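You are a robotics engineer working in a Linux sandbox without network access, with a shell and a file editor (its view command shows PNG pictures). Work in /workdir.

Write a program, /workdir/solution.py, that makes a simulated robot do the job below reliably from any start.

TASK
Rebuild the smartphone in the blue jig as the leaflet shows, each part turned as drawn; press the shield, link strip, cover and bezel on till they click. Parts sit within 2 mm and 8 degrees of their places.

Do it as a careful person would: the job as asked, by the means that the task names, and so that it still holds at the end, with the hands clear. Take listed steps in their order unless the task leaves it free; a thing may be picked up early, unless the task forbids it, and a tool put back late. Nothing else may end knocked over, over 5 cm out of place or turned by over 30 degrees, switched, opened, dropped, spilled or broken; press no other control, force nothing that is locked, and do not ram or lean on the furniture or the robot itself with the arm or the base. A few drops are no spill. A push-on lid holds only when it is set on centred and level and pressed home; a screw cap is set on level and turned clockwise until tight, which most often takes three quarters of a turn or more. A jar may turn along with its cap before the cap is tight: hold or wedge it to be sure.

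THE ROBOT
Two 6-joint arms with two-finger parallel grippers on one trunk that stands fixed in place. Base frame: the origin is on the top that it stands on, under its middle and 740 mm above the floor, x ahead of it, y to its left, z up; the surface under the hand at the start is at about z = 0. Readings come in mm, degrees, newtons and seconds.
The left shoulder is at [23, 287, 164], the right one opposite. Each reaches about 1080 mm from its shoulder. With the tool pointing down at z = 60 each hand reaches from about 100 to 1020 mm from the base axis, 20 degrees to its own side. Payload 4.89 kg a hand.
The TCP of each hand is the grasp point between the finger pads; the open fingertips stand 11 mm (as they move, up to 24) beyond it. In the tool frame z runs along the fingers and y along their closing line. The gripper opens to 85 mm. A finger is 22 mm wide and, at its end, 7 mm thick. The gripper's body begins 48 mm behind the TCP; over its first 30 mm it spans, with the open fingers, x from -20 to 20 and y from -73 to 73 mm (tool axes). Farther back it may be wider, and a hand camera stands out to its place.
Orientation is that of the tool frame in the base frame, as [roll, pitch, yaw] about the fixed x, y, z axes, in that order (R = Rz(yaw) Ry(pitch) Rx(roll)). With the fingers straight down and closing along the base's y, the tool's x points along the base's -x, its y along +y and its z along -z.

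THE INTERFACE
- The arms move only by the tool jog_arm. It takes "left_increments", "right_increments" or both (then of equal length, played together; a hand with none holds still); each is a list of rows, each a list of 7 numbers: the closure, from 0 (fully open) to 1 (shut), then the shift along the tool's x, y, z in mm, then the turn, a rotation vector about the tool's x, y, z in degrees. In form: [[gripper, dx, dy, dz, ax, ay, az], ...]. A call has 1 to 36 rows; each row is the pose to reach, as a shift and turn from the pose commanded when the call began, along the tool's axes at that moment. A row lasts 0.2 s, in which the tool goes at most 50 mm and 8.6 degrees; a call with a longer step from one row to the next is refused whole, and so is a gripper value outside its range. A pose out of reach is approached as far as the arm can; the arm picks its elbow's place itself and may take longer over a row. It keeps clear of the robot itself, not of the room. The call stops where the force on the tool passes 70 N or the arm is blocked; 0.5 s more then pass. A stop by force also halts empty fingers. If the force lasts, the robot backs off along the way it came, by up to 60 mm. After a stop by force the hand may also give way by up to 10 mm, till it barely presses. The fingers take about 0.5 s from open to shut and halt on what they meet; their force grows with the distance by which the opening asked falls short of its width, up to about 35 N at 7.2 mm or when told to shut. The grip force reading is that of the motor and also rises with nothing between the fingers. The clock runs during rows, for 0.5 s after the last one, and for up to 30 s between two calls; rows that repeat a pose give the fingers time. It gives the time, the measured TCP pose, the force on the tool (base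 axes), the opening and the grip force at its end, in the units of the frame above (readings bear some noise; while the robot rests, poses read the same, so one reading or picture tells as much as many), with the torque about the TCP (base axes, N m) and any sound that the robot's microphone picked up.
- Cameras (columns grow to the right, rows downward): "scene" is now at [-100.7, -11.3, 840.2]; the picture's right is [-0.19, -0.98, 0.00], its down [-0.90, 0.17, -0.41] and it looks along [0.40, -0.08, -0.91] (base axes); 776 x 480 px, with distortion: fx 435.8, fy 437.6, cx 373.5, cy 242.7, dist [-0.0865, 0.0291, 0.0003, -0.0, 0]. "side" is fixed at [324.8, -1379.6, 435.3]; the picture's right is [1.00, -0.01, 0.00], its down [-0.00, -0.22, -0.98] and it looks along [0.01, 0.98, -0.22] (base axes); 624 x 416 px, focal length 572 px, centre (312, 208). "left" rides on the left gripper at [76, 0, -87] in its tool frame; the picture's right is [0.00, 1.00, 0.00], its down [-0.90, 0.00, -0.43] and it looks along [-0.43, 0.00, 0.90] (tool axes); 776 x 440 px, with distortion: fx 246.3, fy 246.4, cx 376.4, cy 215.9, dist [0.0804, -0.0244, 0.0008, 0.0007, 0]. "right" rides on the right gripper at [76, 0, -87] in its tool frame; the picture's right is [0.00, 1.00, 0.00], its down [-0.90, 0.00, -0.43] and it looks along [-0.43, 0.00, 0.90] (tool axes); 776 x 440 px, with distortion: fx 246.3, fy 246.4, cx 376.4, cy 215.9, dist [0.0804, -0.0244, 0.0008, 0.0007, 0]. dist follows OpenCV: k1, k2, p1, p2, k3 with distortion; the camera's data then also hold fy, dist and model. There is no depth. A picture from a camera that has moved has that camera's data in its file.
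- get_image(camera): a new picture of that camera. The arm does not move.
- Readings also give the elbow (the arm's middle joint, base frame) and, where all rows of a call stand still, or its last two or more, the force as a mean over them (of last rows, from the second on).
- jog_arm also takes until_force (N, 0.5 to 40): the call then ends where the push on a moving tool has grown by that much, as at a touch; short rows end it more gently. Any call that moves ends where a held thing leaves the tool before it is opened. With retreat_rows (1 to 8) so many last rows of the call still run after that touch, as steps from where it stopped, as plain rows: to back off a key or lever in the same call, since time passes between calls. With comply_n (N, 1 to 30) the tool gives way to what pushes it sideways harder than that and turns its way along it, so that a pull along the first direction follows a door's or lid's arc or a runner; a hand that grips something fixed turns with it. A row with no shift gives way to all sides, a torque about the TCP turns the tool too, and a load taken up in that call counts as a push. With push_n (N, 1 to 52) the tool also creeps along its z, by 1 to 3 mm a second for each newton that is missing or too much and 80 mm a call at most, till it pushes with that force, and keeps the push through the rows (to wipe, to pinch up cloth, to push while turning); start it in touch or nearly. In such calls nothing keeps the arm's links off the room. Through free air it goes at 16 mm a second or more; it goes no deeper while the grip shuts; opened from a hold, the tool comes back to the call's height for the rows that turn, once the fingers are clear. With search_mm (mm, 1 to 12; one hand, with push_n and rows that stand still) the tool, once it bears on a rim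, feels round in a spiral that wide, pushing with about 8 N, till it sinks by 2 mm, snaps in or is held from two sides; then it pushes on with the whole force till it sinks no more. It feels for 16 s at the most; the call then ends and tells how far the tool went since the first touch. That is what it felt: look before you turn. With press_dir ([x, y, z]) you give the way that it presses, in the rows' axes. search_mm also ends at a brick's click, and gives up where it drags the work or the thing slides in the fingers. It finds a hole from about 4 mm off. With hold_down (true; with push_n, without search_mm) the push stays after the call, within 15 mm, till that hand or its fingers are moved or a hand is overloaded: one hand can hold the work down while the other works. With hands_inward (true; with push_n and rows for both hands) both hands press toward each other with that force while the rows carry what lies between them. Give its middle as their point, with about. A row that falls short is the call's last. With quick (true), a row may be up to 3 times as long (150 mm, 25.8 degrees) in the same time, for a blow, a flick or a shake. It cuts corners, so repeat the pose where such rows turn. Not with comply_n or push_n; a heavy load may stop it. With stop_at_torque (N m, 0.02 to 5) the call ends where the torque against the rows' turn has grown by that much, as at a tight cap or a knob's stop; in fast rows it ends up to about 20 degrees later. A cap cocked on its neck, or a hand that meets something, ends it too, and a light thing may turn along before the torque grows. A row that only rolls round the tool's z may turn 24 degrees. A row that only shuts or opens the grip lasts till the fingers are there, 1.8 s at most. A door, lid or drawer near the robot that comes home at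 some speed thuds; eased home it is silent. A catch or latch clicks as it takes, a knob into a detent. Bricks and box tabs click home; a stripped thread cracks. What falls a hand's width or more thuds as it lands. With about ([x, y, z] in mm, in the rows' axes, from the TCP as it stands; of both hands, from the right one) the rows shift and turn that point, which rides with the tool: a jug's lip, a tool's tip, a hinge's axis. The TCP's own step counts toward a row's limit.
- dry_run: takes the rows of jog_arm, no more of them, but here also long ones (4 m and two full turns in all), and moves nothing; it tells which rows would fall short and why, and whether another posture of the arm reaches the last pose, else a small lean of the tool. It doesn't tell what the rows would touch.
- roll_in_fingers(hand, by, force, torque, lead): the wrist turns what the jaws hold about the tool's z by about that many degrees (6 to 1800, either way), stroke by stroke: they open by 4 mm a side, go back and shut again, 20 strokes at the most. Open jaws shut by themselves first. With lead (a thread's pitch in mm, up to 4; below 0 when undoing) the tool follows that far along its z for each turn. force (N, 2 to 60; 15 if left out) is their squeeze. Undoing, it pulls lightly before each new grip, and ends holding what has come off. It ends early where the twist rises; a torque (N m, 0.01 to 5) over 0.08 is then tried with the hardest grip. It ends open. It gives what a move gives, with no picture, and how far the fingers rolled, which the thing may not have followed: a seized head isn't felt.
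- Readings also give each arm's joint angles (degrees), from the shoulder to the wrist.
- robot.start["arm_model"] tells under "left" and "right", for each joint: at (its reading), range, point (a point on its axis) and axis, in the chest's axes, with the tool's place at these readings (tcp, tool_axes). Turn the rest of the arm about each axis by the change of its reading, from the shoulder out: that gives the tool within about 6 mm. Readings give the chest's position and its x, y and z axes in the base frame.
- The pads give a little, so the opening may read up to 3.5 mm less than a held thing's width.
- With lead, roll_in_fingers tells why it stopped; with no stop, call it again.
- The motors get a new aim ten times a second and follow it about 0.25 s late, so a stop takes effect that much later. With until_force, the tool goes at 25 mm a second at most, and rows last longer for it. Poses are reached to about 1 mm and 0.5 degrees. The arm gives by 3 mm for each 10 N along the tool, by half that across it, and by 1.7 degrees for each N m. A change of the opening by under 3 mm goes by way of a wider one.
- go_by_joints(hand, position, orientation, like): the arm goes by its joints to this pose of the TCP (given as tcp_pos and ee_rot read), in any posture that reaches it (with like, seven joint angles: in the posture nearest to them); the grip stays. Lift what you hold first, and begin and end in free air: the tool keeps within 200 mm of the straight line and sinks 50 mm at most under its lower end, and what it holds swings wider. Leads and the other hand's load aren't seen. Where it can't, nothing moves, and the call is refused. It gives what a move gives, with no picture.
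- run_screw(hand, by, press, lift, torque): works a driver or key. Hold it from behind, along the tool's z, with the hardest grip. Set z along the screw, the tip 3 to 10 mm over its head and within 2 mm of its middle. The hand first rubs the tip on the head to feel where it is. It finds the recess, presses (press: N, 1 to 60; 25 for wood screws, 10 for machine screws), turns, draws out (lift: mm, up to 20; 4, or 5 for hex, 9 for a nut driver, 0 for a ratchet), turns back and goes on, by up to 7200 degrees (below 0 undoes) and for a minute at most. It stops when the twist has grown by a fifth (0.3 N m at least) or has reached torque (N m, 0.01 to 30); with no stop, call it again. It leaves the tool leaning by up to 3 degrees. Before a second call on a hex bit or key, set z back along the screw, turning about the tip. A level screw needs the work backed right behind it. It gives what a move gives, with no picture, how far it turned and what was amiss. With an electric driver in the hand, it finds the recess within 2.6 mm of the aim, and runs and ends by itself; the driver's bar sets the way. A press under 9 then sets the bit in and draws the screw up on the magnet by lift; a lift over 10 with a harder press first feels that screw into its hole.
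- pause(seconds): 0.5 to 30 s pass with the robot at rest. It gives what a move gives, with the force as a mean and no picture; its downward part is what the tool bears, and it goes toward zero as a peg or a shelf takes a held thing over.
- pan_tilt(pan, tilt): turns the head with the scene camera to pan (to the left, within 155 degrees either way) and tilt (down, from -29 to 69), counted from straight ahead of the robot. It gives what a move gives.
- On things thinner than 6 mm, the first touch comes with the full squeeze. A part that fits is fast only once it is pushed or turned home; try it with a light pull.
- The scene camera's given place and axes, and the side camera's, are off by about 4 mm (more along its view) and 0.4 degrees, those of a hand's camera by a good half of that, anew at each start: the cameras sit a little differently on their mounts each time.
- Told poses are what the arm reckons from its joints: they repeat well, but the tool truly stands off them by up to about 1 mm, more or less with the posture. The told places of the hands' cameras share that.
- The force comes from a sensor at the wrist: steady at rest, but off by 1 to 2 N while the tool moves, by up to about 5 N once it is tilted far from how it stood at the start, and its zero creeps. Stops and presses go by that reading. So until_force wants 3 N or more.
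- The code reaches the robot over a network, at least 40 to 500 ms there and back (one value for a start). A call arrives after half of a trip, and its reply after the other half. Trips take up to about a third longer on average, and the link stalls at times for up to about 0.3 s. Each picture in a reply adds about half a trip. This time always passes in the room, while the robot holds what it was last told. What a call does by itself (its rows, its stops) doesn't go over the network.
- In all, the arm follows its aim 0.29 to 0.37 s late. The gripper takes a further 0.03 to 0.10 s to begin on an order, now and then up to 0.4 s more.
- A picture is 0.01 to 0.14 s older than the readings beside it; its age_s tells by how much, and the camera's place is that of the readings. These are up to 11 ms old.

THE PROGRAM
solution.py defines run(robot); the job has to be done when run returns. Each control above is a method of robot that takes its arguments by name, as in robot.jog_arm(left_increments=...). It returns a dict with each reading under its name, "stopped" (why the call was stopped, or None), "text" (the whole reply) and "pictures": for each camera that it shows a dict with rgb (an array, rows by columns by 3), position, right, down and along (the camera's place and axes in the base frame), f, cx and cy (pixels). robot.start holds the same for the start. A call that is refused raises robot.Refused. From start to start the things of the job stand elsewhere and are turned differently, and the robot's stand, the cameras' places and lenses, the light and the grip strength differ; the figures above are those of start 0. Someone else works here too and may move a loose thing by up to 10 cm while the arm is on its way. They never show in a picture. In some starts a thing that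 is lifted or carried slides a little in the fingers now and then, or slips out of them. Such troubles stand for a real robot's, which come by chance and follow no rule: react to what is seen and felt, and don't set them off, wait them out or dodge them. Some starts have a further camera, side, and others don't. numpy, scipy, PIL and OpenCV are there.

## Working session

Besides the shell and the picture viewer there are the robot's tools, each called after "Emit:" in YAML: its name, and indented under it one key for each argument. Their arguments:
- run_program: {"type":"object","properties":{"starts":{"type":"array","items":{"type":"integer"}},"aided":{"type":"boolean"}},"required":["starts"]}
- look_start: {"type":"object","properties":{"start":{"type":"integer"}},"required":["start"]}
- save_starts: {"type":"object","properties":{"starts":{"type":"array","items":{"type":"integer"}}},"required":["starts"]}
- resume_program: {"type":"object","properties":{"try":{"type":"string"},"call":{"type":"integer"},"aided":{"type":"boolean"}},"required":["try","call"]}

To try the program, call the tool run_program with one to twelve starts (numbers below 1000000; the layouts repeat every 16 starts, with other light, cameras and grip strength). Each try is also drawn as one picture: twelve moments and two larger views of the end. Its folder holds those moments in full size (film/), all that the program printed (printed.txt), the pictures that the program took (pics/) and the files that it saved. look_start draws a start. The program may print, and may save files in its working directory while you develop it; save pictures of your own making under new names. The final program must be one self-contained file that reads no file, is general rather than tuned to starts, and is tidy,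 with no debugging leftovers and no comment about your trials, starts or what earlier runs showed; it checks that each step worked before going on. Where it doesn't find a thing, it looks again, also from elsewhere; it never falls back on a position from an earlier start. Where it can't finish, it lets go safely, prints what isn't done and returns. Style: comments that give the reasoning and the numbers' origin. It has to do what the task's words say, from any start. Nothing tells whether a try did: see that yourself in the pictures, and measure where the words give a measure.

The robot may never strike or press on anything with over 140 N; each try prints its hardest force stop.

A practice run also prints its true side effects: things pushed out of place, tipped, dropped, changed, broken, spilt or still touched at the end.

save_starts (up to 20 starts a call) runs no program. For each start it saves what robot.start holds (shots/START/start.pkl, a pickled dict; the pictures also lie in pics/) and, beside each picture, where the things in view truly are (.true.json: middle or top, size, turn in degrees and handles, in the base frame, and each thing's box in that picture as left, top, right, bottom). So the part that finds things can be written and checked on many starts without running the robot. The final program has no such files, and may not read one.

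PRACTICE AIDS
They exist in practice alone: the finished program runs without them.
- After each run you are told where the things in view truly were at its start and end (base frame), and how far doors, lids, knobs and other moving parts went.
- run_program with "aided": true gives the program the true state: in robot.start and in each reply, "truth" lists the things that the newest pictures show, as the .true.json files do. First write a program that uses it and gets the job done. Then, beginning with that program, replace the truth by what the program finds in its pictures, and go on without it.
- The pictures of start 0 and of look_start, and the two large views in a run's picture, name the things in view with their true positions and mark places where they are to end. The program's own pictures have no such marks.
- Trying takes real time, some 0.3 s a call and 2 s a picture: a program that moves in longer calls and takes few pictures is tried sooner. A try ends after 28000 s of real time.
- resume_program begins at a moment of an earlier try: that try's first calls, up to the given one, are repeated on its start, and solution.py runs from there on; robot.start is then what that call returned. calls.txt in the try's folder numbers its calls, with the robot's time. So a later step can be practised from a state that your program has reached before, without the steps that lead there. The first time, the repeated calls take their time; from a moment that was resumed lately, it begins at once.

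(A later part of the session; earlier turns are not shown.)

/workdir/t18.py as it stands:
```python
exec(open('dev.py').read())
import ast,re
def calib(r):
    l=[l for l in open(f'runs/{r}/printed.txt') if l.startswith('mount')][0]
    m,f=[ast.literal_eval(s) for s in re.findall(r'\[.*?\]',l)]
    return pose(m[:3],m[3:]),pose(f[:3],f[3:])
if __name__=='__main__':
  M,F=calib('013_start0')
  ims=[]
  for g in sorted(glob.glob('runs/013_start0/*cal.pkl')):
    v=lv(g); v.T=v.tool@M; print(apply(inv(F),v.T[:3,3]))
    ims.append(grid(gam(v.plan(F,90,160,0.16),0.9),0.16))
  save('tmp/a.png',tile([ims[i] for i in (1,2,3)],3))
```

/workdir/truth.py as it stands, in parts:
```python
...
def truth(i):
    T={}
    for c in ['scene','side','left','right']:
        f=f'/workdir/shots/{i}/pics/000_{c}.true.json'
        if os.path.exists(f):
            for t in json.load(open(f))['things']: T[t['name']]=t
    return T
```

```bash
cd /workdir; ls old runs/018_start0 runs/020_start0 runs/019_start0 | head -80; cat src/z_dry.py; cat truth.py | head -40; cat vis.py
```

```text
old:
src1

runs/018_start0:
001_steel_shield_a.pkl
002_steel_shield_b.pkl
003_steel_shield_c.pkl
004_steel_shield_d.pkl
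005_steel_shield_e.pkl
006_steel_shield_e.pkl
007_steel_shield_f.pkl
008_steel_shield_f.pkl
009_link_strip_a.pkl
010_link_strip_b.pkl
011_link_strip_c.pkl
012_link_strip_d.pkl
013_link_strip_e.pkl
014_link_strip_e.pkl
015_link_strip_f.pkl
016_link_strip_f.pkl
017_back_cover_a.pkl
018_back_cover_b.pkl
019_back_cover_c.pkl
020_back_cover_d.pkl
021_back_cover_e.pkl
022_back_cover_e.pkl
023_back_cover_f.pkl
024_back_cover_f.pkl
025_camera_bezel_a.pkl
026_camera_bezel_b.pkl
027_camera_bezel_c.pkl
028_camera_bezel_d.pkl
029_camera_bezel_e.pkl
030_camera_bezel_e.pkl
031_camera_bezel_f.pkl
032_camera_bezel_f.pkl
calls.txt
film
film.png
pics
printed.txt
solution.py

runs/019_start0:
001_chk.pkl
002_chk.pkl
003_slot.pkl
004_slot.pkl
005_slot.pkl
006_SIM_tray_a.pkl
007_SIM_tray_b.pkl
008_SIM_tray_c.pkl
009_pre.pkl
010_in.pkl
011_pre.pkl
012_in.pkl
013_pre.pkl
014_in.pkl
015_pre.pkl
016_in.pkl
017_pre.pkl
018_in.pkl
019_pre.pkl
020_in.pkl
021_pre.pkl
022_in.pkl
023_pre.pkl
024_in.pkl
025_pre.pkl
026_in.pkl
calls.txt
film
film.png
pics
printed.txt
solution.py

runs/020_start0:
001_SIM_tray_a.pkl
002_SIM_tray_b.pkl

NEAR={0: {'loudspeaker': (231.0, -352.0, -82.0), 'headphone socket': (252.0, -278.0, -88.0), 'charging board': (185.0, -291.0, -84.0), 'sim tray': (161.0, 58.0, -60.0), 'camera bezel': (148.0, 126.0, -60.0)}, 1: {'loudspeaker': (201.0, -271.0, -110.0), 'charging board': (190.0, -195.0, -113.0), 'sim tray': (189.0, 127.0, -93.0), 'back cover': (306.0, -316.0, -113.0)}, 2: {'vibration motor': (208.0, -205.0, -78.0), 'loudspeaker': (144.0, -293.0, -74.0), 'headphone socket': (155.0, -217.0, -81.0), 'charging board': (90.0, -238.0, -77.0), 'sim tray': (107.0, 123.0, -90.0), 'steel shield': (159.0, 76.0, -90.0), 'link strip': (173.0, -162.0, -77.0), 'back cover': (255.0, -268.0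, -77.0), 'camera bezel': (129.0, 188.0, -90.0)}, 3: {'loudspeaker': (208.0, -327.0, -95.0), 'headphone socket': (246.0, -260.0, -101.0), 'charging board': (177.0, -256.0, -98.0), 'sim tray': (156.0, 115.0, -103.0), 'steel shield': (196.0, 58.0, -103.0), 'camera bezel': (192.0, 174.0, -103.0)}, 4: {'small camera': (201.0, 223.0, -87.0), 'loudspeaker': (214.0, -308.0, -75.0), 'headphone socket': (227.0, -232.0, -81.0), 'charging board': (162.0, -251.0, -78.0), 'sim tray': (100.0, 153.0, -88.0), 'steel shield': (154.0, 109.0, -88.0), 'camera bezel': (119.0, 219.0, -88.0)}, 5: {'loudspeaker': (230.0, -308.0, -68.0), 'headphone socket': (233.0, -231.0, -75.0), 'charging board': (171.0, -259.0, -71.0)}, 6: {'loudspeaker': (220.0, -322.0, -103.0), 'headphone socket': (267.0, -261.0, -109.0), 'charging board': (200.0, -248.0, -106.0)}, 7: {'loudspeaker': (277.0, -353.0, -59.0), 'headphone socket': (268.0, -276.0, -66.0), 'charging board': (211.0, -313.0, -62.0), 'sim tray': (159.0, 49.0, -64.0), 'camera bezel': (151.0, 117.0, -64.0)}, 8: {'loudspeaker': (124.0, -286.0, -65.0), 'headphone socket': (123.0, -209.0, -71.0), 'charging board': (62.0, -240.0, -67.0), 'sim tray': (186.0, 106.0, -67.0), 'link strip': (131.0, -151.0, -68.0), 'back cover': (230.0, -243.0, -68.0), 'camera bezel': (180.0, 175.0, -67.0)}, 9: {'loudspeaker': (93.0, -248.0, -102.0), 'headphone socket': (138.0, -186.0, -108.0), 'charging board': (71.0, -174.0, -104.0), 'link strip': (180.0, -145.0, -105.0), 'back cover': (203.0, -277.0, -105.0)}, 10: {'loudspeaker': (269.0, -293.0, -90.0), 'charging board': (232.0, -224.0, -93.0), 'sim tray': (161.0, 129.0, -86.0), 'camera bezel': (178.0, 195.0, -86.0)}, 11: {'loudspeaker': (171.0, -273.0, -88.0), 'headphone socket': (201.0, -201.0, -94.0), 'charging board': (132.0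, -206.0, -91.0), 'sim tray': (166.0, 182.0, -97.0), 'back cover': (285.0, -275.0, -91.0), 'camera bezel': (196.0, 243.0, -97.0)}, 12: {'loudspeaker': (229.0, -314.0, -69.0), 'headphone socket': (233.0, -237.0, -76.0), 'charging board': (170.0, -263.0, -72.0)}, 13: {'loudspeaker': (207.0, -274.0, -88.0), 'charging board': (168.0, -207.0, -91.0), 'sim tray': (165.0, 87.0, -82.0), 'camera bezel': (179.0, 154.0, -82.0)}, 14: {'loudspeaker': (213.0, -269.0, -95.0), 'charging board': (183.0, -198.0, -97.0), 'sim tray': (199.0, 119.0, -96.0)}, 15: {'loudspeaker': (176.0, -278.0, -79.0), 'charging board': (128.0, -218.0, -82.0), 'sim tray': (193.0, 185.0, -105.0), 'camera bezel': (231.0, 242.0, -105.0)}}
import re
def why(robot, A, T):
    t = robot.dry_run(**A.rows([at_height(T, 100), T]))["text"]
    return "ok" if "every row" in t else "/".join(re.findall(r"row \d: ([^;]*); short by ([\d.]*)", t)[-1])
def run(robot):
    L, R = Arm(robot, "left"), Arm(robot, "right")
    for A, B in ((L, R), (R, L)):
        B.park(); A.go(down(400, 150 if A is L else -150, 400, 0), 400)
        A.go(down(300, 0, 100, 0))
        for i, d in NEAR.items():
            for k, (x, y, yaw) in d.items():
                if A is R and not (y > 0 and np.hypot(x - 60, y - 420) < 260) and not (y < 0 and np.hypot(x - 60, y + 420) > 230): continue
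                r = [why(robot, A, down(x, y, 37, yaw + dh)) for dh in (0, 90, 180)]
                if r != ["ok"] * 3: print(A.side, i, k, (x, y, yaw), r)
import json, numpy as np, os
def truth(i):
    T={}
    for c in ['scene','side','left','right']:
        f=f'/workdir/shots/{i}/pics/000_{c}.true.json'
        if os.path.exists(f):
            for t in json.load(open(f))['things']: T[t['name']]=t
    return T
import numpy as np, cv2, pickle
def project(P, X):
    X = np.asarray(X, float) - np.asarray(P['position'])
    z = X @ np.asarray(P['along']); x = X @ np.asarray(P['right']) / z; y = X @ np.asarray(P['down']) / z
    k1, k2, p1, p2, k3 = P.get('dist', [0]*5)
    r2 = x*x + y*y; s = 1 + r2*(k1 + r2*(k2 + r2*k3))
    u = x*s + 2*p1*x*y + p2*(r2 + 2*x*x); v = y*s + p1*(r2 + 2*y*y) + 2*p2*x*y
    u = P['f']*u + P['cx']; v = P.get('fy', P['f'])*v + P['cy']
    bad = (z <= 1) | (r2 > 3.2)
    return np.stack([np.where(bad, -1e4, u), np.where(bad, -1e4, v)], -1)
def ray(P, uv):
    K = np.array([[P['f'],0,P['cx']],[0,P.get('fy',P['f']),P['cy']],[0,0,1.]])
    n = cv2.undistortPointsIter(np.asarray(uv,float).reshape(-1,1,2), K, np.asarray(P.get('dist',[0]*5),float), None, None, (3,50,1e-9)).reshape(-1,2)
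    return n[:,:1]*np.asarray(P['right']) + n[:,1:]*np.asarray(P['down']) + np.asarray(P['along'])
def hit(P, uv, z):
    d = ray(P, uv); o = np.asarray(P['position'])
    return o + d*((z-o[2])/d[:,2:3])
def plane(P, o, ex, ey, w, h, res, interp=cv2.INTER_CUBIC):
    "picture with ex to the right and ey up, centred on o"
    nx, ny = int(round(w/res)), int(round(h/res))
    a = (np.arange(nx)-(nx-1)/2)*res; b = -(np.arange(ny)-(ny-1)/2)*res
    X = np.asarray(o,float) + a[None,:,None]*np.asarray(ex) + b[:,None,None]*np.asarray(ey)
    uv = project(P, X).astype(np.float32)
    return cv2.remap(P['rgb'], uv[...,0], uv[...,1], interp)
def ortho(P, x, y, z, yaw, w, h, res):
    c, s = np.cos(np.radians(yaw)), np.sin(np.radians(yaw))
    return plane(P, [x,y,z], [c,s,0], [-s,c,0], w, h, res)
def load(n): return pickle.load(open(n+'.pkl','rb'))
def save(n, im): cv2.imwrite(n, im[...,::-1] if im.ndim==3 else im)
def grid(im, res, step=10, x0=0, y0=0, col=(255,255,0)):
    im=np.ascontiguousarray(im).copy(); h,w=im.shape[:2]
    for a in range(-200,201,step):
        x=int(round((w-1)/2+(a-x0)/res)); y=int(round((h-1)/2-(a-y0)/res))
        if 0<=x<w: cv2.line(im,(x,0),(x,10),col,1); cv2.putText(im,str(a),(x-10,22),0,0.4,col,1)
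        if 0<=y<h: cv2.line(im,(0,y),(10,y),col,1); cv2.putText(im,str(a),(12,y+4),0,0.4,col,1)
    return im
def gam(a,g=0.7): return (255*(np.clip(a,0,255)/255.)**g).astype(np.uint8)
```

View /workdir/start0/pics/000_scene.png

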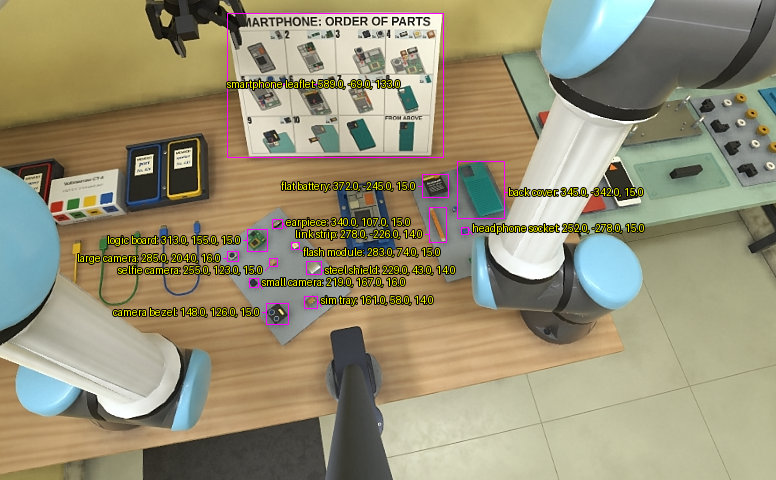

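```bash
cd /workdir; for r in 017_start0 018_start0 020_start0; do echo "== $r"; awk '/^def fetch/{f=1} f' runs/$r/solution.py | tail -n +4; done; cat runs/020_start0/printed.txt | cut -c1-220 | head -60
```

```text
== 017_start0
== 018_start0


def flatpress(L, u, v, top, heading, forces):
    L.set_opening(0)
    above = L.frame @ down(u, v, 45, heading)
    L.go(above, TRAVEL); L.go(L.frame @ down(u, v, top + 3 + tip(0), heading))
    L.touch(9)
    def log(s): note("  ", s, apply(inv(L.frame) @ L.T, (0, 0, tip(0))), L.force)
    log("touch")
    for f in forces:
        L.play([L.aim] * 6, push_n=f); log(f)
    L.lift(above)
def run(robot):
    print(robot.start.keys())
    L = resumed(robot, 0)
    for part, pts in ((SHIELD, [(4.55, 24.75, 5.5, 0)]), (STRIP, [(23.3, 18.7, 5.5, 90), (23.3, -56.6, 5.5, 90), (23.3, -19, 5.5, 90)]),
                      (COVER, [(0, 0, 8, 0), (0, -50, 8, 0), (14, 50, 8, 0)]), (BEZEL, [(-12.8, 47.3, 10, 0)])):
        L.place(part, fetch(L, part), part.seat); L.inspect(part, " e")
        for p in pts: flatpress(L, *p, (6, 12, 18, 25, 32, 40, 50))
        L.inspect(part, " f")
    print(L.reply["text"])
== 020_start0


def run(robot):
    L = resumed(robot, 0)
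    part = TRAY
    part.at = (-13, 0); part.width = 16.4
    held = fetch(L, part)
    def at(u, v, z): return L.frame @ flat(u - 11, 22.1 + v, 0.2 + z) @ inv(held)
    def nose(): return apply(inv(L.frame) @ L.T @ held, (11, 0, 0))
    L.go(at(-33, 0, 0), TRAVEL)
    for v, z in [(0, 0), (0, -0.5), (0, 0.5)]:
        L.lift(at(-33, v, z)); L.trim(at(-33, v, z), held[:3, 3]); L.look("pre")
        a = nose()
        s = L.play(L.line(L.aim, at(-19, v, z), 0.7) + [at(-19, v, z)] * 2, until_force=4)
        print(v, z, "from", a, "to", nose(), L.force, s)
        L.look("in")
        if nose()[0] > -23: break
        L.play(L.line(L.aim, shifted(L.aim, L.frame[:3, 0] * (-33 - nose()[0])), 2))
    L.open_to(part.width + 6); L.look("open")
    behind = L.frame @ down(-58, 22.3, tip(0) - 2, 0)
    L.lift(behind); L.open_to(0); L.look("behind")
    for f in (3, 5, 8):
        s = L.play(L.line(L.aim, L.frame @ down(-40, 22.3, tip(0) - 2, 0), 0.7), until_force=f)
        print(f, apply(inv(L.frame) @ L.T, (-11, 0, tip(0))), L.force, s)
    L.lift(behind); L.open_to(40)
    L.go(L.frame @ down(-35, 22.3, 40, 0)); L.look("end")
    L.go(L.frame @ down(-30, 95, 40, 90)); L.look("end")
    L.inspect(TRAY)
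SIM tray at [160.62  58.74  13.3    0.     0.   -60.55] stereo [-0.05  0.    0.55  0.    0.    0.17]
 grip 16.5 [-0.6 -0.6  0.3] off [-0.44 -0.06  0.34]
0 0 from [-33.06  22.04   0.35] to [-19.46  22.04   0.25] [-0.6  0.6  0.5] None
3 [-31.01  22.34  -2.3 ] [-0.3  0.4  0. ] stopped in row 26 (left hand): the force on the tool changed by as much as was asked; the commanded pose now lies on the row's line, as far along as the tool got
5 [-30.99  22.23  -1.84] [-0.5  1.1  0.1] stopped in row 3 (left hand): the force on the tool changed by as much as was asked; the commanded pose now lies on the row's line, as far along as the tool got
8 [-30.99  22.27  -1.84] [-2.1  7.3  1.4] None
 lies [-0.46  0.65  0.69  1.91  6.58  3.39] ([349.0, -59.0, 24.0], -90.0, 'TILT', 0)
```

```bash
cd /workdir; cat runs/018_start0/printed.txt | cut -c1-200 | head -70; cat t30.py t31.py t32.py
```

```text
dict_keys(['stopped', 'text', 't', 'left_tcp_pos', 'left_ee_rot', 'left_force', 'left_torque', 'left_width', 'left_gripper_force', 'left_joint angles', 'left_elbow', 'right_tcp_pos', 'right_ee_rot', '
steel shield at [228.79  43.71  13.3    0.     0.   -60.73] stereo [ 0.02  0.02 -0.12  0.    0.    0.04]
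 grip 22.1 [-0.5 -0.4  0.6] off [-0.04 -0.2   0.19]
 in hand [ 0.11 -0.43] [-0.    0.16]
 release at [ 0.1  -0.08  2.81  1.4   0.1   0.1 ] [-0.5 -0.2  0.7]
 lies [ 0.03  0.43  2.01  5.28 -1.6   0.17] ([352.0, -84.0, 28.0], -90.0, 'TILT', 0)
   HEARD heard: snap 486.6 [-0.6 -0.3  1.1]
   touch [ 4.99 24.93  5.4 ] [-0.6 -0.3  1.1]
   6 [ 4.88 25.13  5.1 ] [-1.1 -2.1  5.7]
   12 [ 5.28 25.18  5.  ] [-0.2 -1.5  9.5]
   18 [ 5.08 25.62  4.8 ] [-2.1  0.1 19.1]
   25 [ 5.18 25.62  4.7 ] [-3.4  1.6 26.3]
   32 [ 5.48 25.62  4.6 ] [-4.6  3.4 33.4]
   40 [ 5.58 25.62  4.5 ] [-6.2  5.6 40.8]
   50 [ 5.78 25.46  4.3 ] [-7.4  7.2 48.3]
 lies [-0.43 -0.19  1.14  0.67 -0.81 -0.02] ([352.0, -84.0, 27.0], -90.0, 'TILT', 0)
link strip at [ 277.2  -225.17   13.3     0.      0.    -84.65] stereo [ 0.06 -0.02  0.22  0.    0.   -0.02]
 grip 7.9 [-0.6 -0.6  0.3] off [ 0.22 -0.19  0.14]
 in hand [ 0.2  -0.14] [ 0.25 -0.02]
 release at [ 0.    0.12  3.7   0.1  -0.4  -0.21] [-0.3 -0.4  0.5]
 lies [  2.05   0.14   1.24   0.18 -21.33  -0.44] ([308.0, -102.0, 28.0], -90.0, 'TILT', 0)
   touch [23.15 18.69  6.  ] [-0.2 -0.2  1.4]
   HEARD heard: snap 542.8 [-1.   0.7  5.2]
   6 [23.65 18.79  5.4 ] [-1.   0.7  5.2]
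   12 [23.85 18.99  5.  ] [-2.   2.2 11.8]
   18 [23.84 18.95  4.7 ] [-4.2  1.  16.8]
   25 [23.94 18.95  4.5 ] [-5.2  2.7 24.2]
   32 [23.94 18.93  4.5 ] [-3.9  4.  30.9]
   40 [23.94 18.95  4.3 ] [-8.4  6.8 41. ]
   50 [24.04 18.99  4.2 ] [-7.5  8.  50.1]
   touch [ 23.59 -56.39   5.3 ] [-0.2 -0.3  1.8]
   6 [ 23.69 -56.35   5.  ] [-1.4  0.7  5.8]
   12 [ 23.69 -56.35   4.9 ] [-2.4  2.  10.9]
   18 [ 23.99 -56.21   4.7 ] [-3.5  4.  18.2]
   25 [ 23.99 -56.17   4.5 ] [-4.7  5.6 25.9]
   32 [ 24.09 -56.27   4.4 ] [-5.7  7.  30.9]
   40 [ 24.09 -56.23   4.3 ] [-7.3  9.6 40.4]
   50 [ 24.17 -56.18   4.2 ] [-9.2  8.7 49.9]
   touch [ 23.29 -18.99   5.2 ] [-0.2 -0.6  1.2]
   6 [ 23.39 -18.85   5.  ] [-1.   0.2  5.7]
   12 [ 23.69 -18.65   4.8 ] [-2.2  2.3 13.2]
   18 [ 23.69 -18.65   4.7 ] [-3.4  3.8 18.2]
   25 [ 23.69 -18.65   4.5 ] [-4.7  5.6 25.2]
   32 [ 23.69 -18.65   4.4 ] [-6.1  7.6 32.9]
   40 [ 23.69 -18.65   4.3 ] [-7.3  9.5 40.2]
   50 [ 23.79 -18.65   4.1 ] [-9.2 11.6 49.7]
 lies [ 0.64  0.33  0.75  0.24 -0.56 -0.65] ([309.0, -102.0, 27.0], -90.0, 'TILT', 0)
back cover at [ 344.54 -341.42   13.3     0.      0.    -84.74] stereo [ 0.03  0.33 -0.35  0.    0.    0.04]
 grip 60.1 [-0.5 -0.2  0.9] off [-0.1   0.4   0.19]
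 in hand [0.04 0.81] [-0.24  0.29]
 release at [-0.04  0.15  2.1  -1.5   0.1  -0.01] [-0.4 -0.7  1.6]
 lies [ 0.3   0.11  1.64  0.29 -0.61 -0.25] ([327.0, -80.0, 29.0], -90.0, 'TILT', 0)
   touch [0.09 0.94 8.4 ] [-0.5 -0.5  1.6]
   HEARD heard: snap 644.9 [-1.2  0.6  5.6]
   6 [0.49 0.54 7.1 ] [-1.2  0.6  5.6]
   12 [0.49 0.52 6.9 ] [-0.3  2.1 12.3]
   18 [0.49 0.58 6.8 ] [-3.6  3.8 17.7]
   25 [0.49 0.52 6.6 ] [-2.6  4.6 24.5]
   32 [0.49 0.56 6.2 ] [-4.1  6.8 31.7]
   40 [0.49 0.56 6.1 ] [-6.  9. 42.]
   50 [0.49 0.56 6.  ] [-7.5 10.7 49.5]
   touch [ -0.21 -50.01   7.1 ] [ 0.  -0.6  1. ]
   6 [ -0.11 -49.96   6.9 ] [-1.2  0.6  5.6]
   12 [ -0.11 -49.86   6.6 ] [-2.3  2.7 13. ]
   18 [ -0.11 -49.86   6.4 ] [-3.2  4.2 18.1]
   25 [ -0.11 -49.86   6.2 ] [-4.9  5.9 26.1]
   32 [ -0.11 -49.86   6.1 ] [-6.3  7.8 33.6]
   40 [ -0.11 -49.86   6.  ] [-7.3  9.9 41.3]
   50 [ -0.01 -49.76   5.9 ] [-8.8 12.3 51.2]
   touch [14.   49.59  7.  ] [-0.6 -0.5  1. ]
from t28 import *
from multiprocessing import Pool
cv2.setNumThreads(1)
D=pickle.load(open('tmp/det.pkl','rb'))
def mk(d): v=View.__new__(View); v.__dict__=d; return v
def one(r):
    t=time.time(); fr=D[r]['fr']
    P=Plan([mk(v) for v in D[r]['V']],(fr[0]-30,fr[1]-30),17,(440,840),1.2); out={}
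    for p in PARTS:
        if p.name not in D[r]['G']: continue
        G=D[r]['G'][p.name]; m=P.matches(p.faces,MAT,p.period,6)
        ok=[norm(H[:2,3]-G[:2,3])<8 for a,H in m]
        def who(H):
            d={n:norm(x[:2,3]-H[:2,3]) for n,x in D[r]['G'].items()}; n=min(d,key=d.get); return n[:6] if d[n]<15 else str((H[:2,3]-fr).round().astype(int))
        k=ok.index(True) if any(ok) else 9
        j=ok.index(False)
        out[p.name]=(k,m[k][0] if k<9 else 0,m[j][0],who(m[j][1]),abs(wrap(yaw_of(m[k][1])-yaw_of(G),p.period)) if k<9 else 0)
    return out,time.time()-t
if __name__=='__main__':
    R=Pool(2).map(one,RUNS); print('time',np.mean([r[1] for r in R]))
    for p in PARTS:
        L=[r[0][p.name] for r in R if p.name in r[0]]; w=min(L,key=lambda l:l[1]-l[2])
        print(f'{p.name:17s}',''.join(str(l[0]) for l in L),f'true {min(l[1] for l in L):.2f} {np.median([l[1] for l in L]):.2f} false {np.median([l[2] for l in L]):.2f} {max(l[2] for l in L):.2f} worst {w[1]:.2f} {w[2]:.2f} {w[3]} yaw {max(l[4] for l in L):.0f}')
from t30 import *
def one(r):
    t=time.time(); M=np.full((16,16),np.nan); Y=np.zeros(16)
    for i,q in enumerate(PARTS):
        if q.name not in D[r]['G']: continue
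        G=D[r]['G'][q.name]; v=mk(D[r]['A'][q.name]); P=Plan([v],G[:2,3],17,(170,170) if q in (COVER,STRIP) else (90,90),0.7)
        for j,p in enumerate(PARTS):
            if i!=j and max(p.hi[:2])>2.2*max(q.hi[:2]): continue
            a,H=P.matches(p.faces,MAT,p.period,1,20,4)[0]; M[i,j]=a
            if i==j: Y[i]=abs(wrap(yaw_of(H)-yaw_of(G),p.period))+1000*(norm(H[:2,3]-G[:2,3])>4)
    return M,Y
if __name__=='__main__':
    R=Pool(2).map(one,RUNS[::2]); M=np.array([r[0] for r in R]); Y=np.array([r[1] for r in R])
    import warnings; warnings.simplefilter('ignore')
    for j,p in enumerate(PARTS):
        o=np.nanmax(M[:,:,j],0); o[j]=0; k=np.nanargmax(o)
        print(f'{p.name:17s} true {np.nanmin(M[:,j,j]):.2f} {np.nanmedian(M[:,j,j]):.2f} on other {o[k]:.2f} {PARTS[k].name:17s} yaw {Y[:,j].max():.0f}')
from t18 import *
from multiprocessing import Pool
cv2.setNumThreads(1)
TRUE = {"flash": "flash module", "battery": "flat battery", "SIM tray": "sim tray"}
def one(s):
    r=f'017_start{s}'; M,F=calib(r); out=[]
    fs=sorted(glob.glob(f'runs/{r}/*_[ef].pkl')); pairs=[(fs[i],fs[i+1]) for i in range(0,len(fs),2)]
    prev=[lv(f) for f in sorted(glob.glob(f'runs/{r}/*view.pkl'))[0:3:2]]
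    for v in prev: v.T=v.tool@M
    for p in PARTS[:15]:
        S=F@p.seat
        def like(V):
            P=Plan(V,S[:2,3],S[2,3]+p.hi[2],np.full(2,2*norm(p.hi[:2])+14),0.5); a,H=P.matches(p.faces,(90,90,88),p.period,1,24,2)[0]
            return a,norm(H[:2,3]-S[:2,3]),abs(wrap(yaw_of(H)-yaw_of(S),p.period))
        ab=like(prev)
        for a,b in pairs:
            if p.name.replace(' ','_') in a:
                V=[lv(a),lv(b)]; t=V[0].truth.get(TRUE.get(p.name,p.name)) or V[1].truth.get(TRUE.get(p.name,p.name))
                G,_=refine(V,p.faces,S,[2,2,2,4,0 if p is STRIP else 4,4],inner=True); off=inv(S)@G
                out.append((p.name,s,a[-5],t and t['tilt'],apply(off,(0,0,p.hi[2]))-(0,0,p.hi[2]),turn_of(off),like(V),ab)); prev=V
    return out
R=sum(Pool(2).map(one,(0,16,32,48)),[])
for p in PARTS:
    for r in R:
        if r[0]==p.name: print(f'{r[0][:9]:9s}',*r[1:4],r[4],r[5].round(1),np.round(r[6],2),np.round(r[7][:2],2))
```

```bash
cd /workdir; time python3 t32.py 2>&1 | cut -c1-130; cat t18.py | head -40; sed -n 1,40p runs/018_start0/calls.txt | cut -c1-200
```

```text
charging  0 e 0 [ 0.23 -0.19  0.28] [ 2.8 -0.6 -0.1] [0.75 0.5  3.1 ] [ 0.38 18.75]
charging  16 e 0 [-0.07 -0.28  0.57] [ 2.3 -0.4  0.2] [0.72 1.39 3.12] [ 0.39 17.01]
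charging  32 e 0 [ 0.23 -0.38  0.55] [ 2.6 -0.5 -0. ] [0.75 1.32 3.13] [ 0.36 18.75]
charging  48 e 12 [-0.46 -0.28  1.41] [ 7.1  1.3 -2.2] [0.64 1.39 3.2 ] [ 0.39 18.75]
charging  48 f 5 [-0.13 -0.74 -0.32] [ 3.8 -3.6 -0.1] [0.69 1.32 3.01] [ 0.39 18.75]
charging  48 f 0 [0.04 0.59 0.43] [ 2.3 -0.   1.3] [0.75 0.8  3.01] [ 0.39 18.75]
logic boa 0 e 0 [0.28 0.14 0.5 ] [-0.1 -0.1  0.4] [0.75 0.89 2.1 ] [ 0.45 17.16]
logic boa 16 e 4 [-0.76  0.28  2.1 ] [0.6 3.7 1.3] [0.68 1.18 2.08] [ 0.45 17.16]
logic boa 16 f 0 [0.87 0.07 0.64] [-0.1  0.6  0.3] [0.73 0.89 2.08] [ 0.45 17.16]
logic boa 32 e 3 [-0.24 -0.91  1.72] [-2.5  0.3  0.6] [0.72 0.89 2.07] [ 0.44 17.16]
logic boa 32 f 0 [0.86 0.83 0.89] [-0.3  0.3  0.1] [0.73 1.04 2.07] [ 0.44 17.16]
logic boa 48 e 0 [-0.21  0.45  0.42] [0.1 0.3 0.2] [0.75 1.04 2.19] [ 0.45 17.53]
small cam 0 e 0 [ 0.2  -0.18  0.87] [ 3.1 -0.2 -0.9] [ 0.47 19.83  8.19] [ 0.46 20.5 ]
small cam 16 e 0 [ 0.05 -0.35  1.16] [ 1.1  0.6 -0.5] [ 0.46 20.5   8.16] [ 0.45 20.5 ]
small cam 32 e 0 [0.12 0.52 0.96] [ 1.8  0.3 -0.9] [ 0.46 20.16  8.16] [ 0.48 19.83]
small cam 48 e 0 [0.14 0.28 0.82] [ 1.4  0.7 -0.8] [ 0.45 20.5   8.27] [ 0.46 22.33]
large cam 0 e 15 [0.62 0.15 1.82] [15.2 -1.4 -2.6] [0.68 0.89 8.19] [ 0.39 15.51]
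large cam 0 f 15 [ 0.57 -0.43  2.19] [16.2 -2.4 -3.6] [0.69 1.45 8.19] [ 0.39 15.51]
large cam 0 f 0 [ 0.48 -0.69  0.99] [ 0.3 -0.6 -0. ] [0.81 1.07 0.01] [ 0.39 15.51]
large cam 16 e 0 [ 0.94 -0.34  0.92] [ 0.  -0.   0.3] [0.84 1.07 0.02] [ 0.39 15.51]
large cam 32 e 0 [ 0.05 -0.43  0.46] [ 1.3 -0.1 -0.7] [0.79 0.89 0.03] [ 0.38 14.92]
large cam 48 e 0 [0.01 0.02 0.43] [ 1.7 -0.6  0.3] [0.78 0.89 0.09] [ 0.42 21.19]
earpiece  0 e 0 [ 0.16 -0.6   0.65] [ 2.5 -0.5 -0.4] [0.85 0.67 0.01] [0.68 3.22]
earpiece  16 e 0 [0.5  0.01 0.65] [ 0.9  0.7 -1.1] [0.84 0.5  0.02] [0.7  3.01]
earpiece  32 e 5 [-0.31  0.02  1.05] [ 0.3  4.4 -0.6] [0.82 1.51 7.47] [0.61 3.01]
earpiece  32 f 0 [ 0.56 -0.08  0.52] [-0.2  0.5  0.6] [0.84 0.83 0.03] [0.61 3.01]
earpiece  48 e 0 [-0.35  0.2   0.43] [ 0.4 -0.2  0.1] [0.83 0.7  0.09] [0.68 3.01]
selfie ca 0 e 0 [ 0.44 -1.1   0.89] [ 2.7  0.2 -0.1] [0.84 1.1  0.01] [ 0.57 14.83]
selfie ca 16 e 10 [ 0.27 -1.45  1.78] [-7.3 -0.5  1. ] [0.75 1.1  0.02] [ 0.58 14.78]
selfie ca 16 f 10 [-0.   -1.36  1.78] [-7.6 -1.1  1.2] [0.75 0.83 0.02] [ 0.58 14.78]
selfie ca 16 f 11 [-0.1  -0.92  1.72] [-6.  -1.3 -0.1] [0.76 0.39 0.02] [ 0.58 14.78]
selfie ca 16 f 11 [-0.3  -1.27  1.63] [-6.4 -0.2  0.1] [0.78 0.83 0.02] [ 0.58 14.78]
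selfie ca 32 e 0 [ 0.39 -0.48  1.07] [3.1 0.5 0.4] [0.83 0.81 0.03] [ 0.61 14.83]
selfie ca 48 e 10 [ 0.58 -0.53  1.8 ] [ 5.2 -8.2  0.7] [0.75 1.47 0.09] [ 0.61 14.88]
selfie ca 48 f 10 [0.39 0.35 1.4 ] [ 3.5 -8.2  0.4] [0.8  1.45 0.09] [ 0.61 14.88]
selfie ca 48 f 0 [-0.8  -0.68  0.71] [ 3.5 -1.  -0.6] [0.85 0.77 0.09] [ 0.61 14.88]
flash     0 e 0 [ 0.74 -0.54  0.91] [1.5 0.  0.2] [0.92 0.83 0.01] [0.62 3.27]
flash     16 e 0 [-0.15  0.36  0.72] [1.4 0.2 0.5] [0.92 0.77 0.02] [0.54 3.18]
flash     32 e 15 [ 0.48 -2.88  2.37] [1.4 1.7 3.9] [0.76 1.5  9.03] [0.55 2.59]
flash     32 f 15 [ 0.24 -3.06  2.41] [3.7 1.7 3.5] [0.74 1.5  9.03] [0.55 2.59]
flash     32 f 15 [ 0.17 -3.23  2.54] [ 2.1 -0.9  2. ] [0.73 1.1  0.03] [0.55 2.59]
flash     32 f 15 [ 0.02 -3.07  2.5 ] [ 1.2 -0.5  3.8] [0.76 1.1  9.03] [0.55 2.59]
flash     48 e 0 [-0.05  0.16  0.77] [ 1.  -0.2  0. ] [0.93 0.77 0.09] [0.61 3.18]
vibration 0 e 0 [ 0.45 -0.8   0.43] [ 2.1 -1.   4.8] [0.9  0.9  0.01] [ 0.37 19.49]
vibration 16 e 0 [ 0.67 -0.13  0.84] [ 3.1 -0.5  1.1] [0.91 1.14 0.02] [ 0.34 20.7 ]
vibration 32 e 0 [0.14 0.47 0.97] [ 4.8  0.8 -0.3] [0.91 0.73 0.03] [ 0.38 20.7 ]
vibration 48 e 0 [ 0.13 -0.09  0.77] [5.6 0.  0.2] [0.9  0.65 0.09] [ 0.43 20.7 ]
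headphone 0 e 20 [ 0.25 -0.88  1.76] [ 1.6 14.7 -1.4] [0.81 1.32 4.29] [ 0.61 12.7 ]
headphone 0 f 0 [ 0.79 -0.67  0.23] [-0.6 -0.5 -2.2] [0.9  1.11 4.29] [ 0.61 12.7 ]
headphone 16 e 12 [ 0.8  -0.06  2.09] [-9.7 -1.2  0.7] [0.9  1.81 4.3 ] [ 0.56 11.74]
headphone 16 f 12 [ 0.06 -0.23  1.92] [-8.6 -1.5  0.3] [0.9  0.84 4.3 ] [ 0.56 11.74]
headphone 16 f 12 [-0.23 -0.32  1.97] [-7.1 -1.5  0.8] [0.89 0.84 4.3 ] [ 0.56 11.74]
headphone 16 f 12 [-0.4  -0.19  1.97] [-9.4 -0.7  1.5] [0.89 0.41 4.3 ] [ 0.56 11.74]
headphone 32 e 0 [-0.14 -0.29  0.82] [-0.7 -0.2  1.2] [0.89 0.41 4.31] [ 0.59 18.14]
headphone 48 e 20 [-0.19  0.18  2.06] [-1.5  7.9  0.7] [0.81 0.36 4.38] [ 0.55 18.91]
headphone 48 f 0 [0.64 0.17 0.91] [-0.9  0.3 -0.9] [0.9  0.82 4.38] [ 0.55 18.91]
loudspeak 0 e 0 [ 0.63 -1.06  0.16] [-0.3 -0.4 -0.3] [0.97 1.21 0.01] [ 0.75 22.81]
loudspeak 16 e 4 [ 0.86 -0.16  1.57] [ 0.2 -2.8 -1.2] [0.94 0.53 0.02] [ 0.72 22.89]
loudspeak 16 f 0 [-0.35  0.27  0.69] [-0.6  0.1 -0.3] [0.96 0.56 0.02] [ 0.72 22.89]
loudspeak 32 e 0 [0.36 0.1  0.83] [0.7 0.1 0.1] [0.95 0.53 0.03] [ 0.71 22.84]
loudspeak 48 e 4 [-1.04 -0.73  1.57] [0.2 3.  0.7] [0.93 1.22 0.09] [ 0.7  22.81]
loudspeak 48 f 0 [ 0.15 -0.16  0.43] [1.8 0.2 0.2] [0.97 0.53 0.09] [ 0.7  22.81]
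battery   0 e 1 [0.15 1.21 2.44] [ 0.5  0.8 -0.2] [0.78 3.15 2.1 ] [ 0.49 38.36]
battery   0 f 4 [-0.27 -1.17  1.77] [ 0.4  3.3 -0.5] [0.77 1.33 2.1 ] [ 0.49 38.36]
battery   0 f 3 [0.15 0.41 1.77] [ 0.4  3.1 -0.4] [0.79 1.33 2.1 ] [ 0.49 38.36]
battery   0 f 0 [ 0.59 -0.11  0.59] [ 0.3 -0.3 -0.1] [0.76 1.55 2.1 ] [ 0.49 38.36]
battery   16 e 0 [-0.12 -0.45  0.89] [-0.1  0.4  0. ] [0.77 1.33 2.08] [ 0.49 34.56]
battery   32 e 3 [1.03 0.63 1.92] [ 0.7 -2.1  1.5] [0.75 1.55 2.07] [ 0.49 34.56]
battery   32 f 0 [ 0.13 -0.08  0.64] [-0.   0.3 -0.1] [0.76 1.55 2.07] [ 0.49 34.56]
battery   48 e 0 [0.24 0.03 0.75] [-0.4  0.2  0.1] [0.78 1.55 2.19] [ 0.49 12.25]
steel shi 0 e 0 [-0.06  0.31  1.1 ] [ 2.1 -1.6 -0. ] [0.71 0.72 0.01] [ 0.58 20.41]
steel shi 0 f 0 [-0.4  -0.69  1.3 ] [ 0.6 -0.4 -0. ] [0.79 0.6  0.01] [ 0.58 20.41]
steel shi 16 e 0 [0.29 0.47 1.23] [ 2.6 -4.4 -1.7] [ 0.73  1.38 81.8 ] [ 0.52 16.38]
steel shi 16 f 0 [ 0.62 -0.07  1.1 ] [ 0.5 -0.7 -0.2] [0.81 0.6  0.02] [ 0.52 16.38]
steel shi 32 e 0 [-0.1   0.72  1.9 ] [ 1.5 -1.8 -0.3] [ 0.71  2.23 89.97] [ 0.53 17.21]
steel shi 32 f 0 [-0.01  0.55  1.1 ] [-0.1 -1.  -0.5] [0.79 1.38 0.03] [ 0.53 17.21]
steel shi 48 e 0 [-0.15  0.25  2.07] [ 2.2 -2.4 -0.5] [0.72 1.43 0.09] [ 0.55 17.21]
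steel shi 48 f 0 [ 0.16 -0.01  0.89] [ 0.1 -0.5 -0.3] [0.82 0.6  0.09] [ 0.55 17.21]
link stri 0 e 0 [ 0.03 -0.27  1.81] [ 0.2  0.  -0.2] [0.86 1.68 1.84] [ 0.63 54.34]
link stri 0 f 6 [ 0.04 -0.54  0.98] [ 0.3  0.  -0.1] [0.87 0.76 1.83] [ 0.63 54.34]
link stri 16 e 0 [-0.12  0.34  1.2 ] [ 1.5  0.  -0.8] [0.85 0.75 1.82] [ 0.64 54.34]
link stri 16 f 0 [0.   0.27 0.49] [ 2.2  0.  -0.7] [0.89 0.75 1.85] [ 0.64 54.34]
link stri 32 e 0 [-0.21  0.45  0.79] [ 1.2 -0.  -0.7] [0.88 0.75 1.81] [ 0.64 54.34]
link stri 32 f 0 [-0.22  0.27  1.45] [ 0.7 -0.  -0.8] [0.88 1.68 1.81] [ 0.64 54.34]
link stri 48 e 0 [-0.3   0.1   1.89] [ 0.2 -0.   0. ] [0.87 1.68 1.74] [ 0.6  54.34]
link stri 48 f 0 [ 0.38 -0.21  0.6 ] [ 0.   0.  -0.1] [0.88 0.76 1.93] [ 0.6  54.34]
back cove 0 e 0 [-0.18  0.04  1.59] [ 0.3 -0.6  0.1] [0.68 0.19 1.83] [ 0.31 45.07]
back cove 0 f 0 [0.45 0.43 0.43] [ 0.2 -0.4  0.2] [0.68 0.19 1.83] [ 0.31 45.07]
back cove 16 e 0 [-0.54 -0.15  1.74] [ 0.1  0.2 -0.2] [0.68 0.19 1.85] [ 0.33 44.39]
back cove 16 f 0 [0.21 0.02 0.53] [-0.1 -0.  -0.3] [0.68 0.19 1.85] [ 0.33 44.39]
back cove 32 e 0 [ 0.21 -0.06  1.6 ] [ 0.1  0.  -0.2] [0.69 0.19 1.86] [ 0.32 44.39]
back cove 32 f 0 [ 0.31 -0.26  0.39] [ 0.   0.  -0.1] [0.68 0.19 1.86] [ 0.32 44.39]
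back cove 48 e 0 [-0.36  0.31  1.7 ] [-0.  -0.1 -0. ] [0.68 0.19 1.74] [ 0.32 44.63]
back cove 48 f 0 [ 0.11 -0.22  0.44] [-0.1 -0.2 -0.1] [0.68 3.83 1.74] [ 0.32 44.63]
camera be 0 e 0 [ 0.22 -0.33  3.15] [ 0.8  0.1 -0.4] [0.53 1.84 4.29] [ 0.49 16.4 ]
camera be 0 f 0 [ 0.97 -0.55  1.59] [ 0.6  0.1 -0.7] [0.62 1.43 4.29] [ 0.49 16.4 ]
camera be 16 e 0 [ 0.53 -0.11  2.95] [0.6 0.6 0.2] [  0.53  19.01 175.73] [ 0.48 16.4 ]
camera be 16 f 0 [ 0.71 -0.25  1.7 ] [0.5 0.5 0.4] [0.6  1.84 4.27] [ 0.48 16.4 ]
camera be 32 e 0 [ 0.19 -0.09  2.85] [ 0.8  0.4 -0.2] [  0.55  18.69 175.69] [ 0.49 17.  ]
camera be 32 f 0 [ 0.3  -0.47  1.66] [ 0.9  0.6 -0.3] [0.6  1.43 4.26] [ 0.49 17.  ]
camera be 48 e 0 [ 0.01 -0.03  2.63] [0.7 0.4 1.1] [0.58 1.84 4.38] [ 0.48 17.  ]
camera be 48 f 0 [ 0.34 -0.46  1.47] [0.5 0.6 1. ] [0.63 1.43 4.38] [ 0.48 17.  ]
exec(open('dev.py').read())
import ast,re
def calib(r):
    l=[l for l in open(f'runs/{r}/printed.txt') if l.startswith('mount')][0]
    m,f=[ast.literal_eval(s) for s in re.findall(r'\[.*?\]',l)]
    return pose(m[:3],m[3:]),pose(f[:3],f[3:])
if __name__=='__main__':
  M,F=calib('013_start0')
  ims=[]
  for g in sorted(glob.glob('runs/013_start0/*cal.pkl')):
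    v=lv(g); v.T=v.tool@M; print(apply(inv(F),v.T[:3,3]))
    ims.append(grid(gam(v.plan(F,90,160,0.16),0.9),0.16))
  save('tmp/a.png',tile([ims[i] for i in (1,2,3)],3))
1 8.0 s jog_arm
2 10.8 s jog_arm
3 13.6 s jog_arm
4 17.2 s jog_arm
5 20.6 s jog_arm
6 21.7 s jog_arm
7 22.7 s jog_arm
8 23.7 s go_by_joints
9 25.7 s jog_arm
10 25.8 s get_image
11 27.9 s jog_arm
12 28.0 s get_image
13 30.1 s jog_arm
14 30.2 s get_image
15 34.1 s jog_arm
16 34.2 s get_image
17 36.1 s jog_arm
18 36.2 s get_image
19 42.2 s jog_arm
20 42.4 s get_image
21 44.3 s jog_arm
22 44.4 s get_image
23 47.6 s dry_run
24 47.8 s dry_run
25 51.6 s jog_arm
26 51.7 s get_image
27 55.6 s jog_arm
28 55.7 s get_image
29 57.5 s jog_arm
30 59.0 s jog_arm
31 60.6 s jog_arm
32 60.8 s get_image
33 63.7 s jog_arm
34 63.8 s get_image
35 65.5 s jog_arm
36 66.9 s jog_arm
37 68.3 s jog_arm
38 69.6 s jog_arm
39 70.7 s jog_arm
40 74.7 s jog_arm
real	0m32.775s
user	1m2.831s
sys	0m1.259s
```

```bash
cd /workdir; python3 - <<'E'
from truth import *
import numpy as np
T=truth(0)
for k,t in T.items(): print(k, t)
E
ls shots | tr '\n' ' '; ls pics | tail -50 | tr '\n' ' '
```

```text
large camera {'name': 'large camera', 'centre': [285.0, 204.0, 16.0], 'size': [15.0, 15.0, 6.0], 'yaw': -56.0, 'tilt': 0, 'foot_top_z': [13.0, 19.0]}
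small camera {'name': 'small camera', 'centre': [219.0, 167.0, 16.0], 'size': [13.0, 13.0, 6.0], 'yaw': -60.0, 'tilt': 0, 'foot_top_z': [13.0, 19.0]}
selfie camera {'name': 'selfie camera', 'centre': [255.0, 123.0, 15.0], 'size': [11.0, 11.0, 4.0], 'yaw': -56.0, 'tilt': 0, 'foot_top_z': [13.0, 17.0]}
flash module {'name': 'flash module', 'centre': [283.0, 74.0, 15.0], 'size': [11.0, 11.0, 4.0], 'yaw': -65.0, 'tilt': 0, 'foot_top_z': [13.0, 17.0]}
earpiece {'name': 'earpiece', 'centre': [340.0, 107.0, 15.0], 'size': [20.0, 10.0, 4.0], 'yaw': -59.0, 'tilt': 0, 'foot_top_z': [13.0, 17.0]}
loudspeaker {'name': 'loudspeaker', 'centre': [231.0, -352.0, 15.0], 'size': [30.0, 12.0, 5.0], 'yaw': -82.0, 'tilt': 0, 'foot_top_z': [13.0, 18.0]}
headphone socket {'name': 'headphone socket', 'centre': [252.0, -278.0, 15.0], 'size': [11.0, 13.0, 5.0], 'yaw': -88.0, 'tilt': 0, 'foot_top_z': [13.0, 18.0]}
flat battery {'name': 'flat battery', 'centre': [372.0, -245.0, 15.0], 'size': [43.0, 47.0, 4.0], 'yaw': -81.0, 'tilt': 0, 'foot_top_z': [13.0, 17.0]}
charging board {'name': 'charging board', 'centre': [185.0, -291.0, 15.0], 'size': [41.0, 12.0, 4.0], 'yaw': -84.0, 'tilt': 0, 'foot_top_z': [13.0, 17.0]}
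logic board {'name': 'logic board', 'centre': [313.0, 155.0, 15.0], 'size': [34.0, 36.0, 4.0], 'yaw': -56.0, 'tilt': 0, 'foot_top_z': [13.0, 17.0]}
sim tray {'name': 'sim tray', 'centre': [161.0, 58.0, 14.0], 'size': [22.0, 16.0, 3.0], 'yaw': -60.0, 'tilt': 0, 'foot_top_z': [12.0, 16.0]}
steel shield {'name': 'steel shield', 'centre': [229.0, 43.0, 14.0], 'size': [22.0, 18.0, 3.0], 'yaw': -60.0, 'tilt': 0, 'foot_top_z': [13.0, 16.0]}
link strip {'name': 'link strip', 'centre': [278.0, -226.0, 14.0], 'size': [8.0, 82.0, 2.0], 'yaw': -85.0, 'tilt': 0, 'foot_top_z': [13.0, 15.0]}
back cover {'name': 'back cover', 'centre': [345.0, -342.0, 15.0], 'size': [60.0, 132.0, 4.0], 'yaw': -85.0, 'tilt': 0, 'foot_top_z': [13.0, 17.0]}
camera bezel {'name': 'camera bezel', 'centre': [148.0, 126.0, 15.0], 'size': [30.0, 32.0, 4.0], 'yaw': -60.0, 'tilt': 0, 'foot_top_z': [13.0, 17.0]}
smartphone leaflet {'name': 'smartphone leaflet', 'centre': [589.0, -69.0, 133.0], 'size': [420.0, 193.0, 265.0], 'yaw': -100.0, 'tilt': 0, 'foot_top_z': [0.0, 265.0], 'box': [483, -43, 818, 196]}
0 1 10 11 12 13 14 15 2 3 4 5 6 7 8 9 
```

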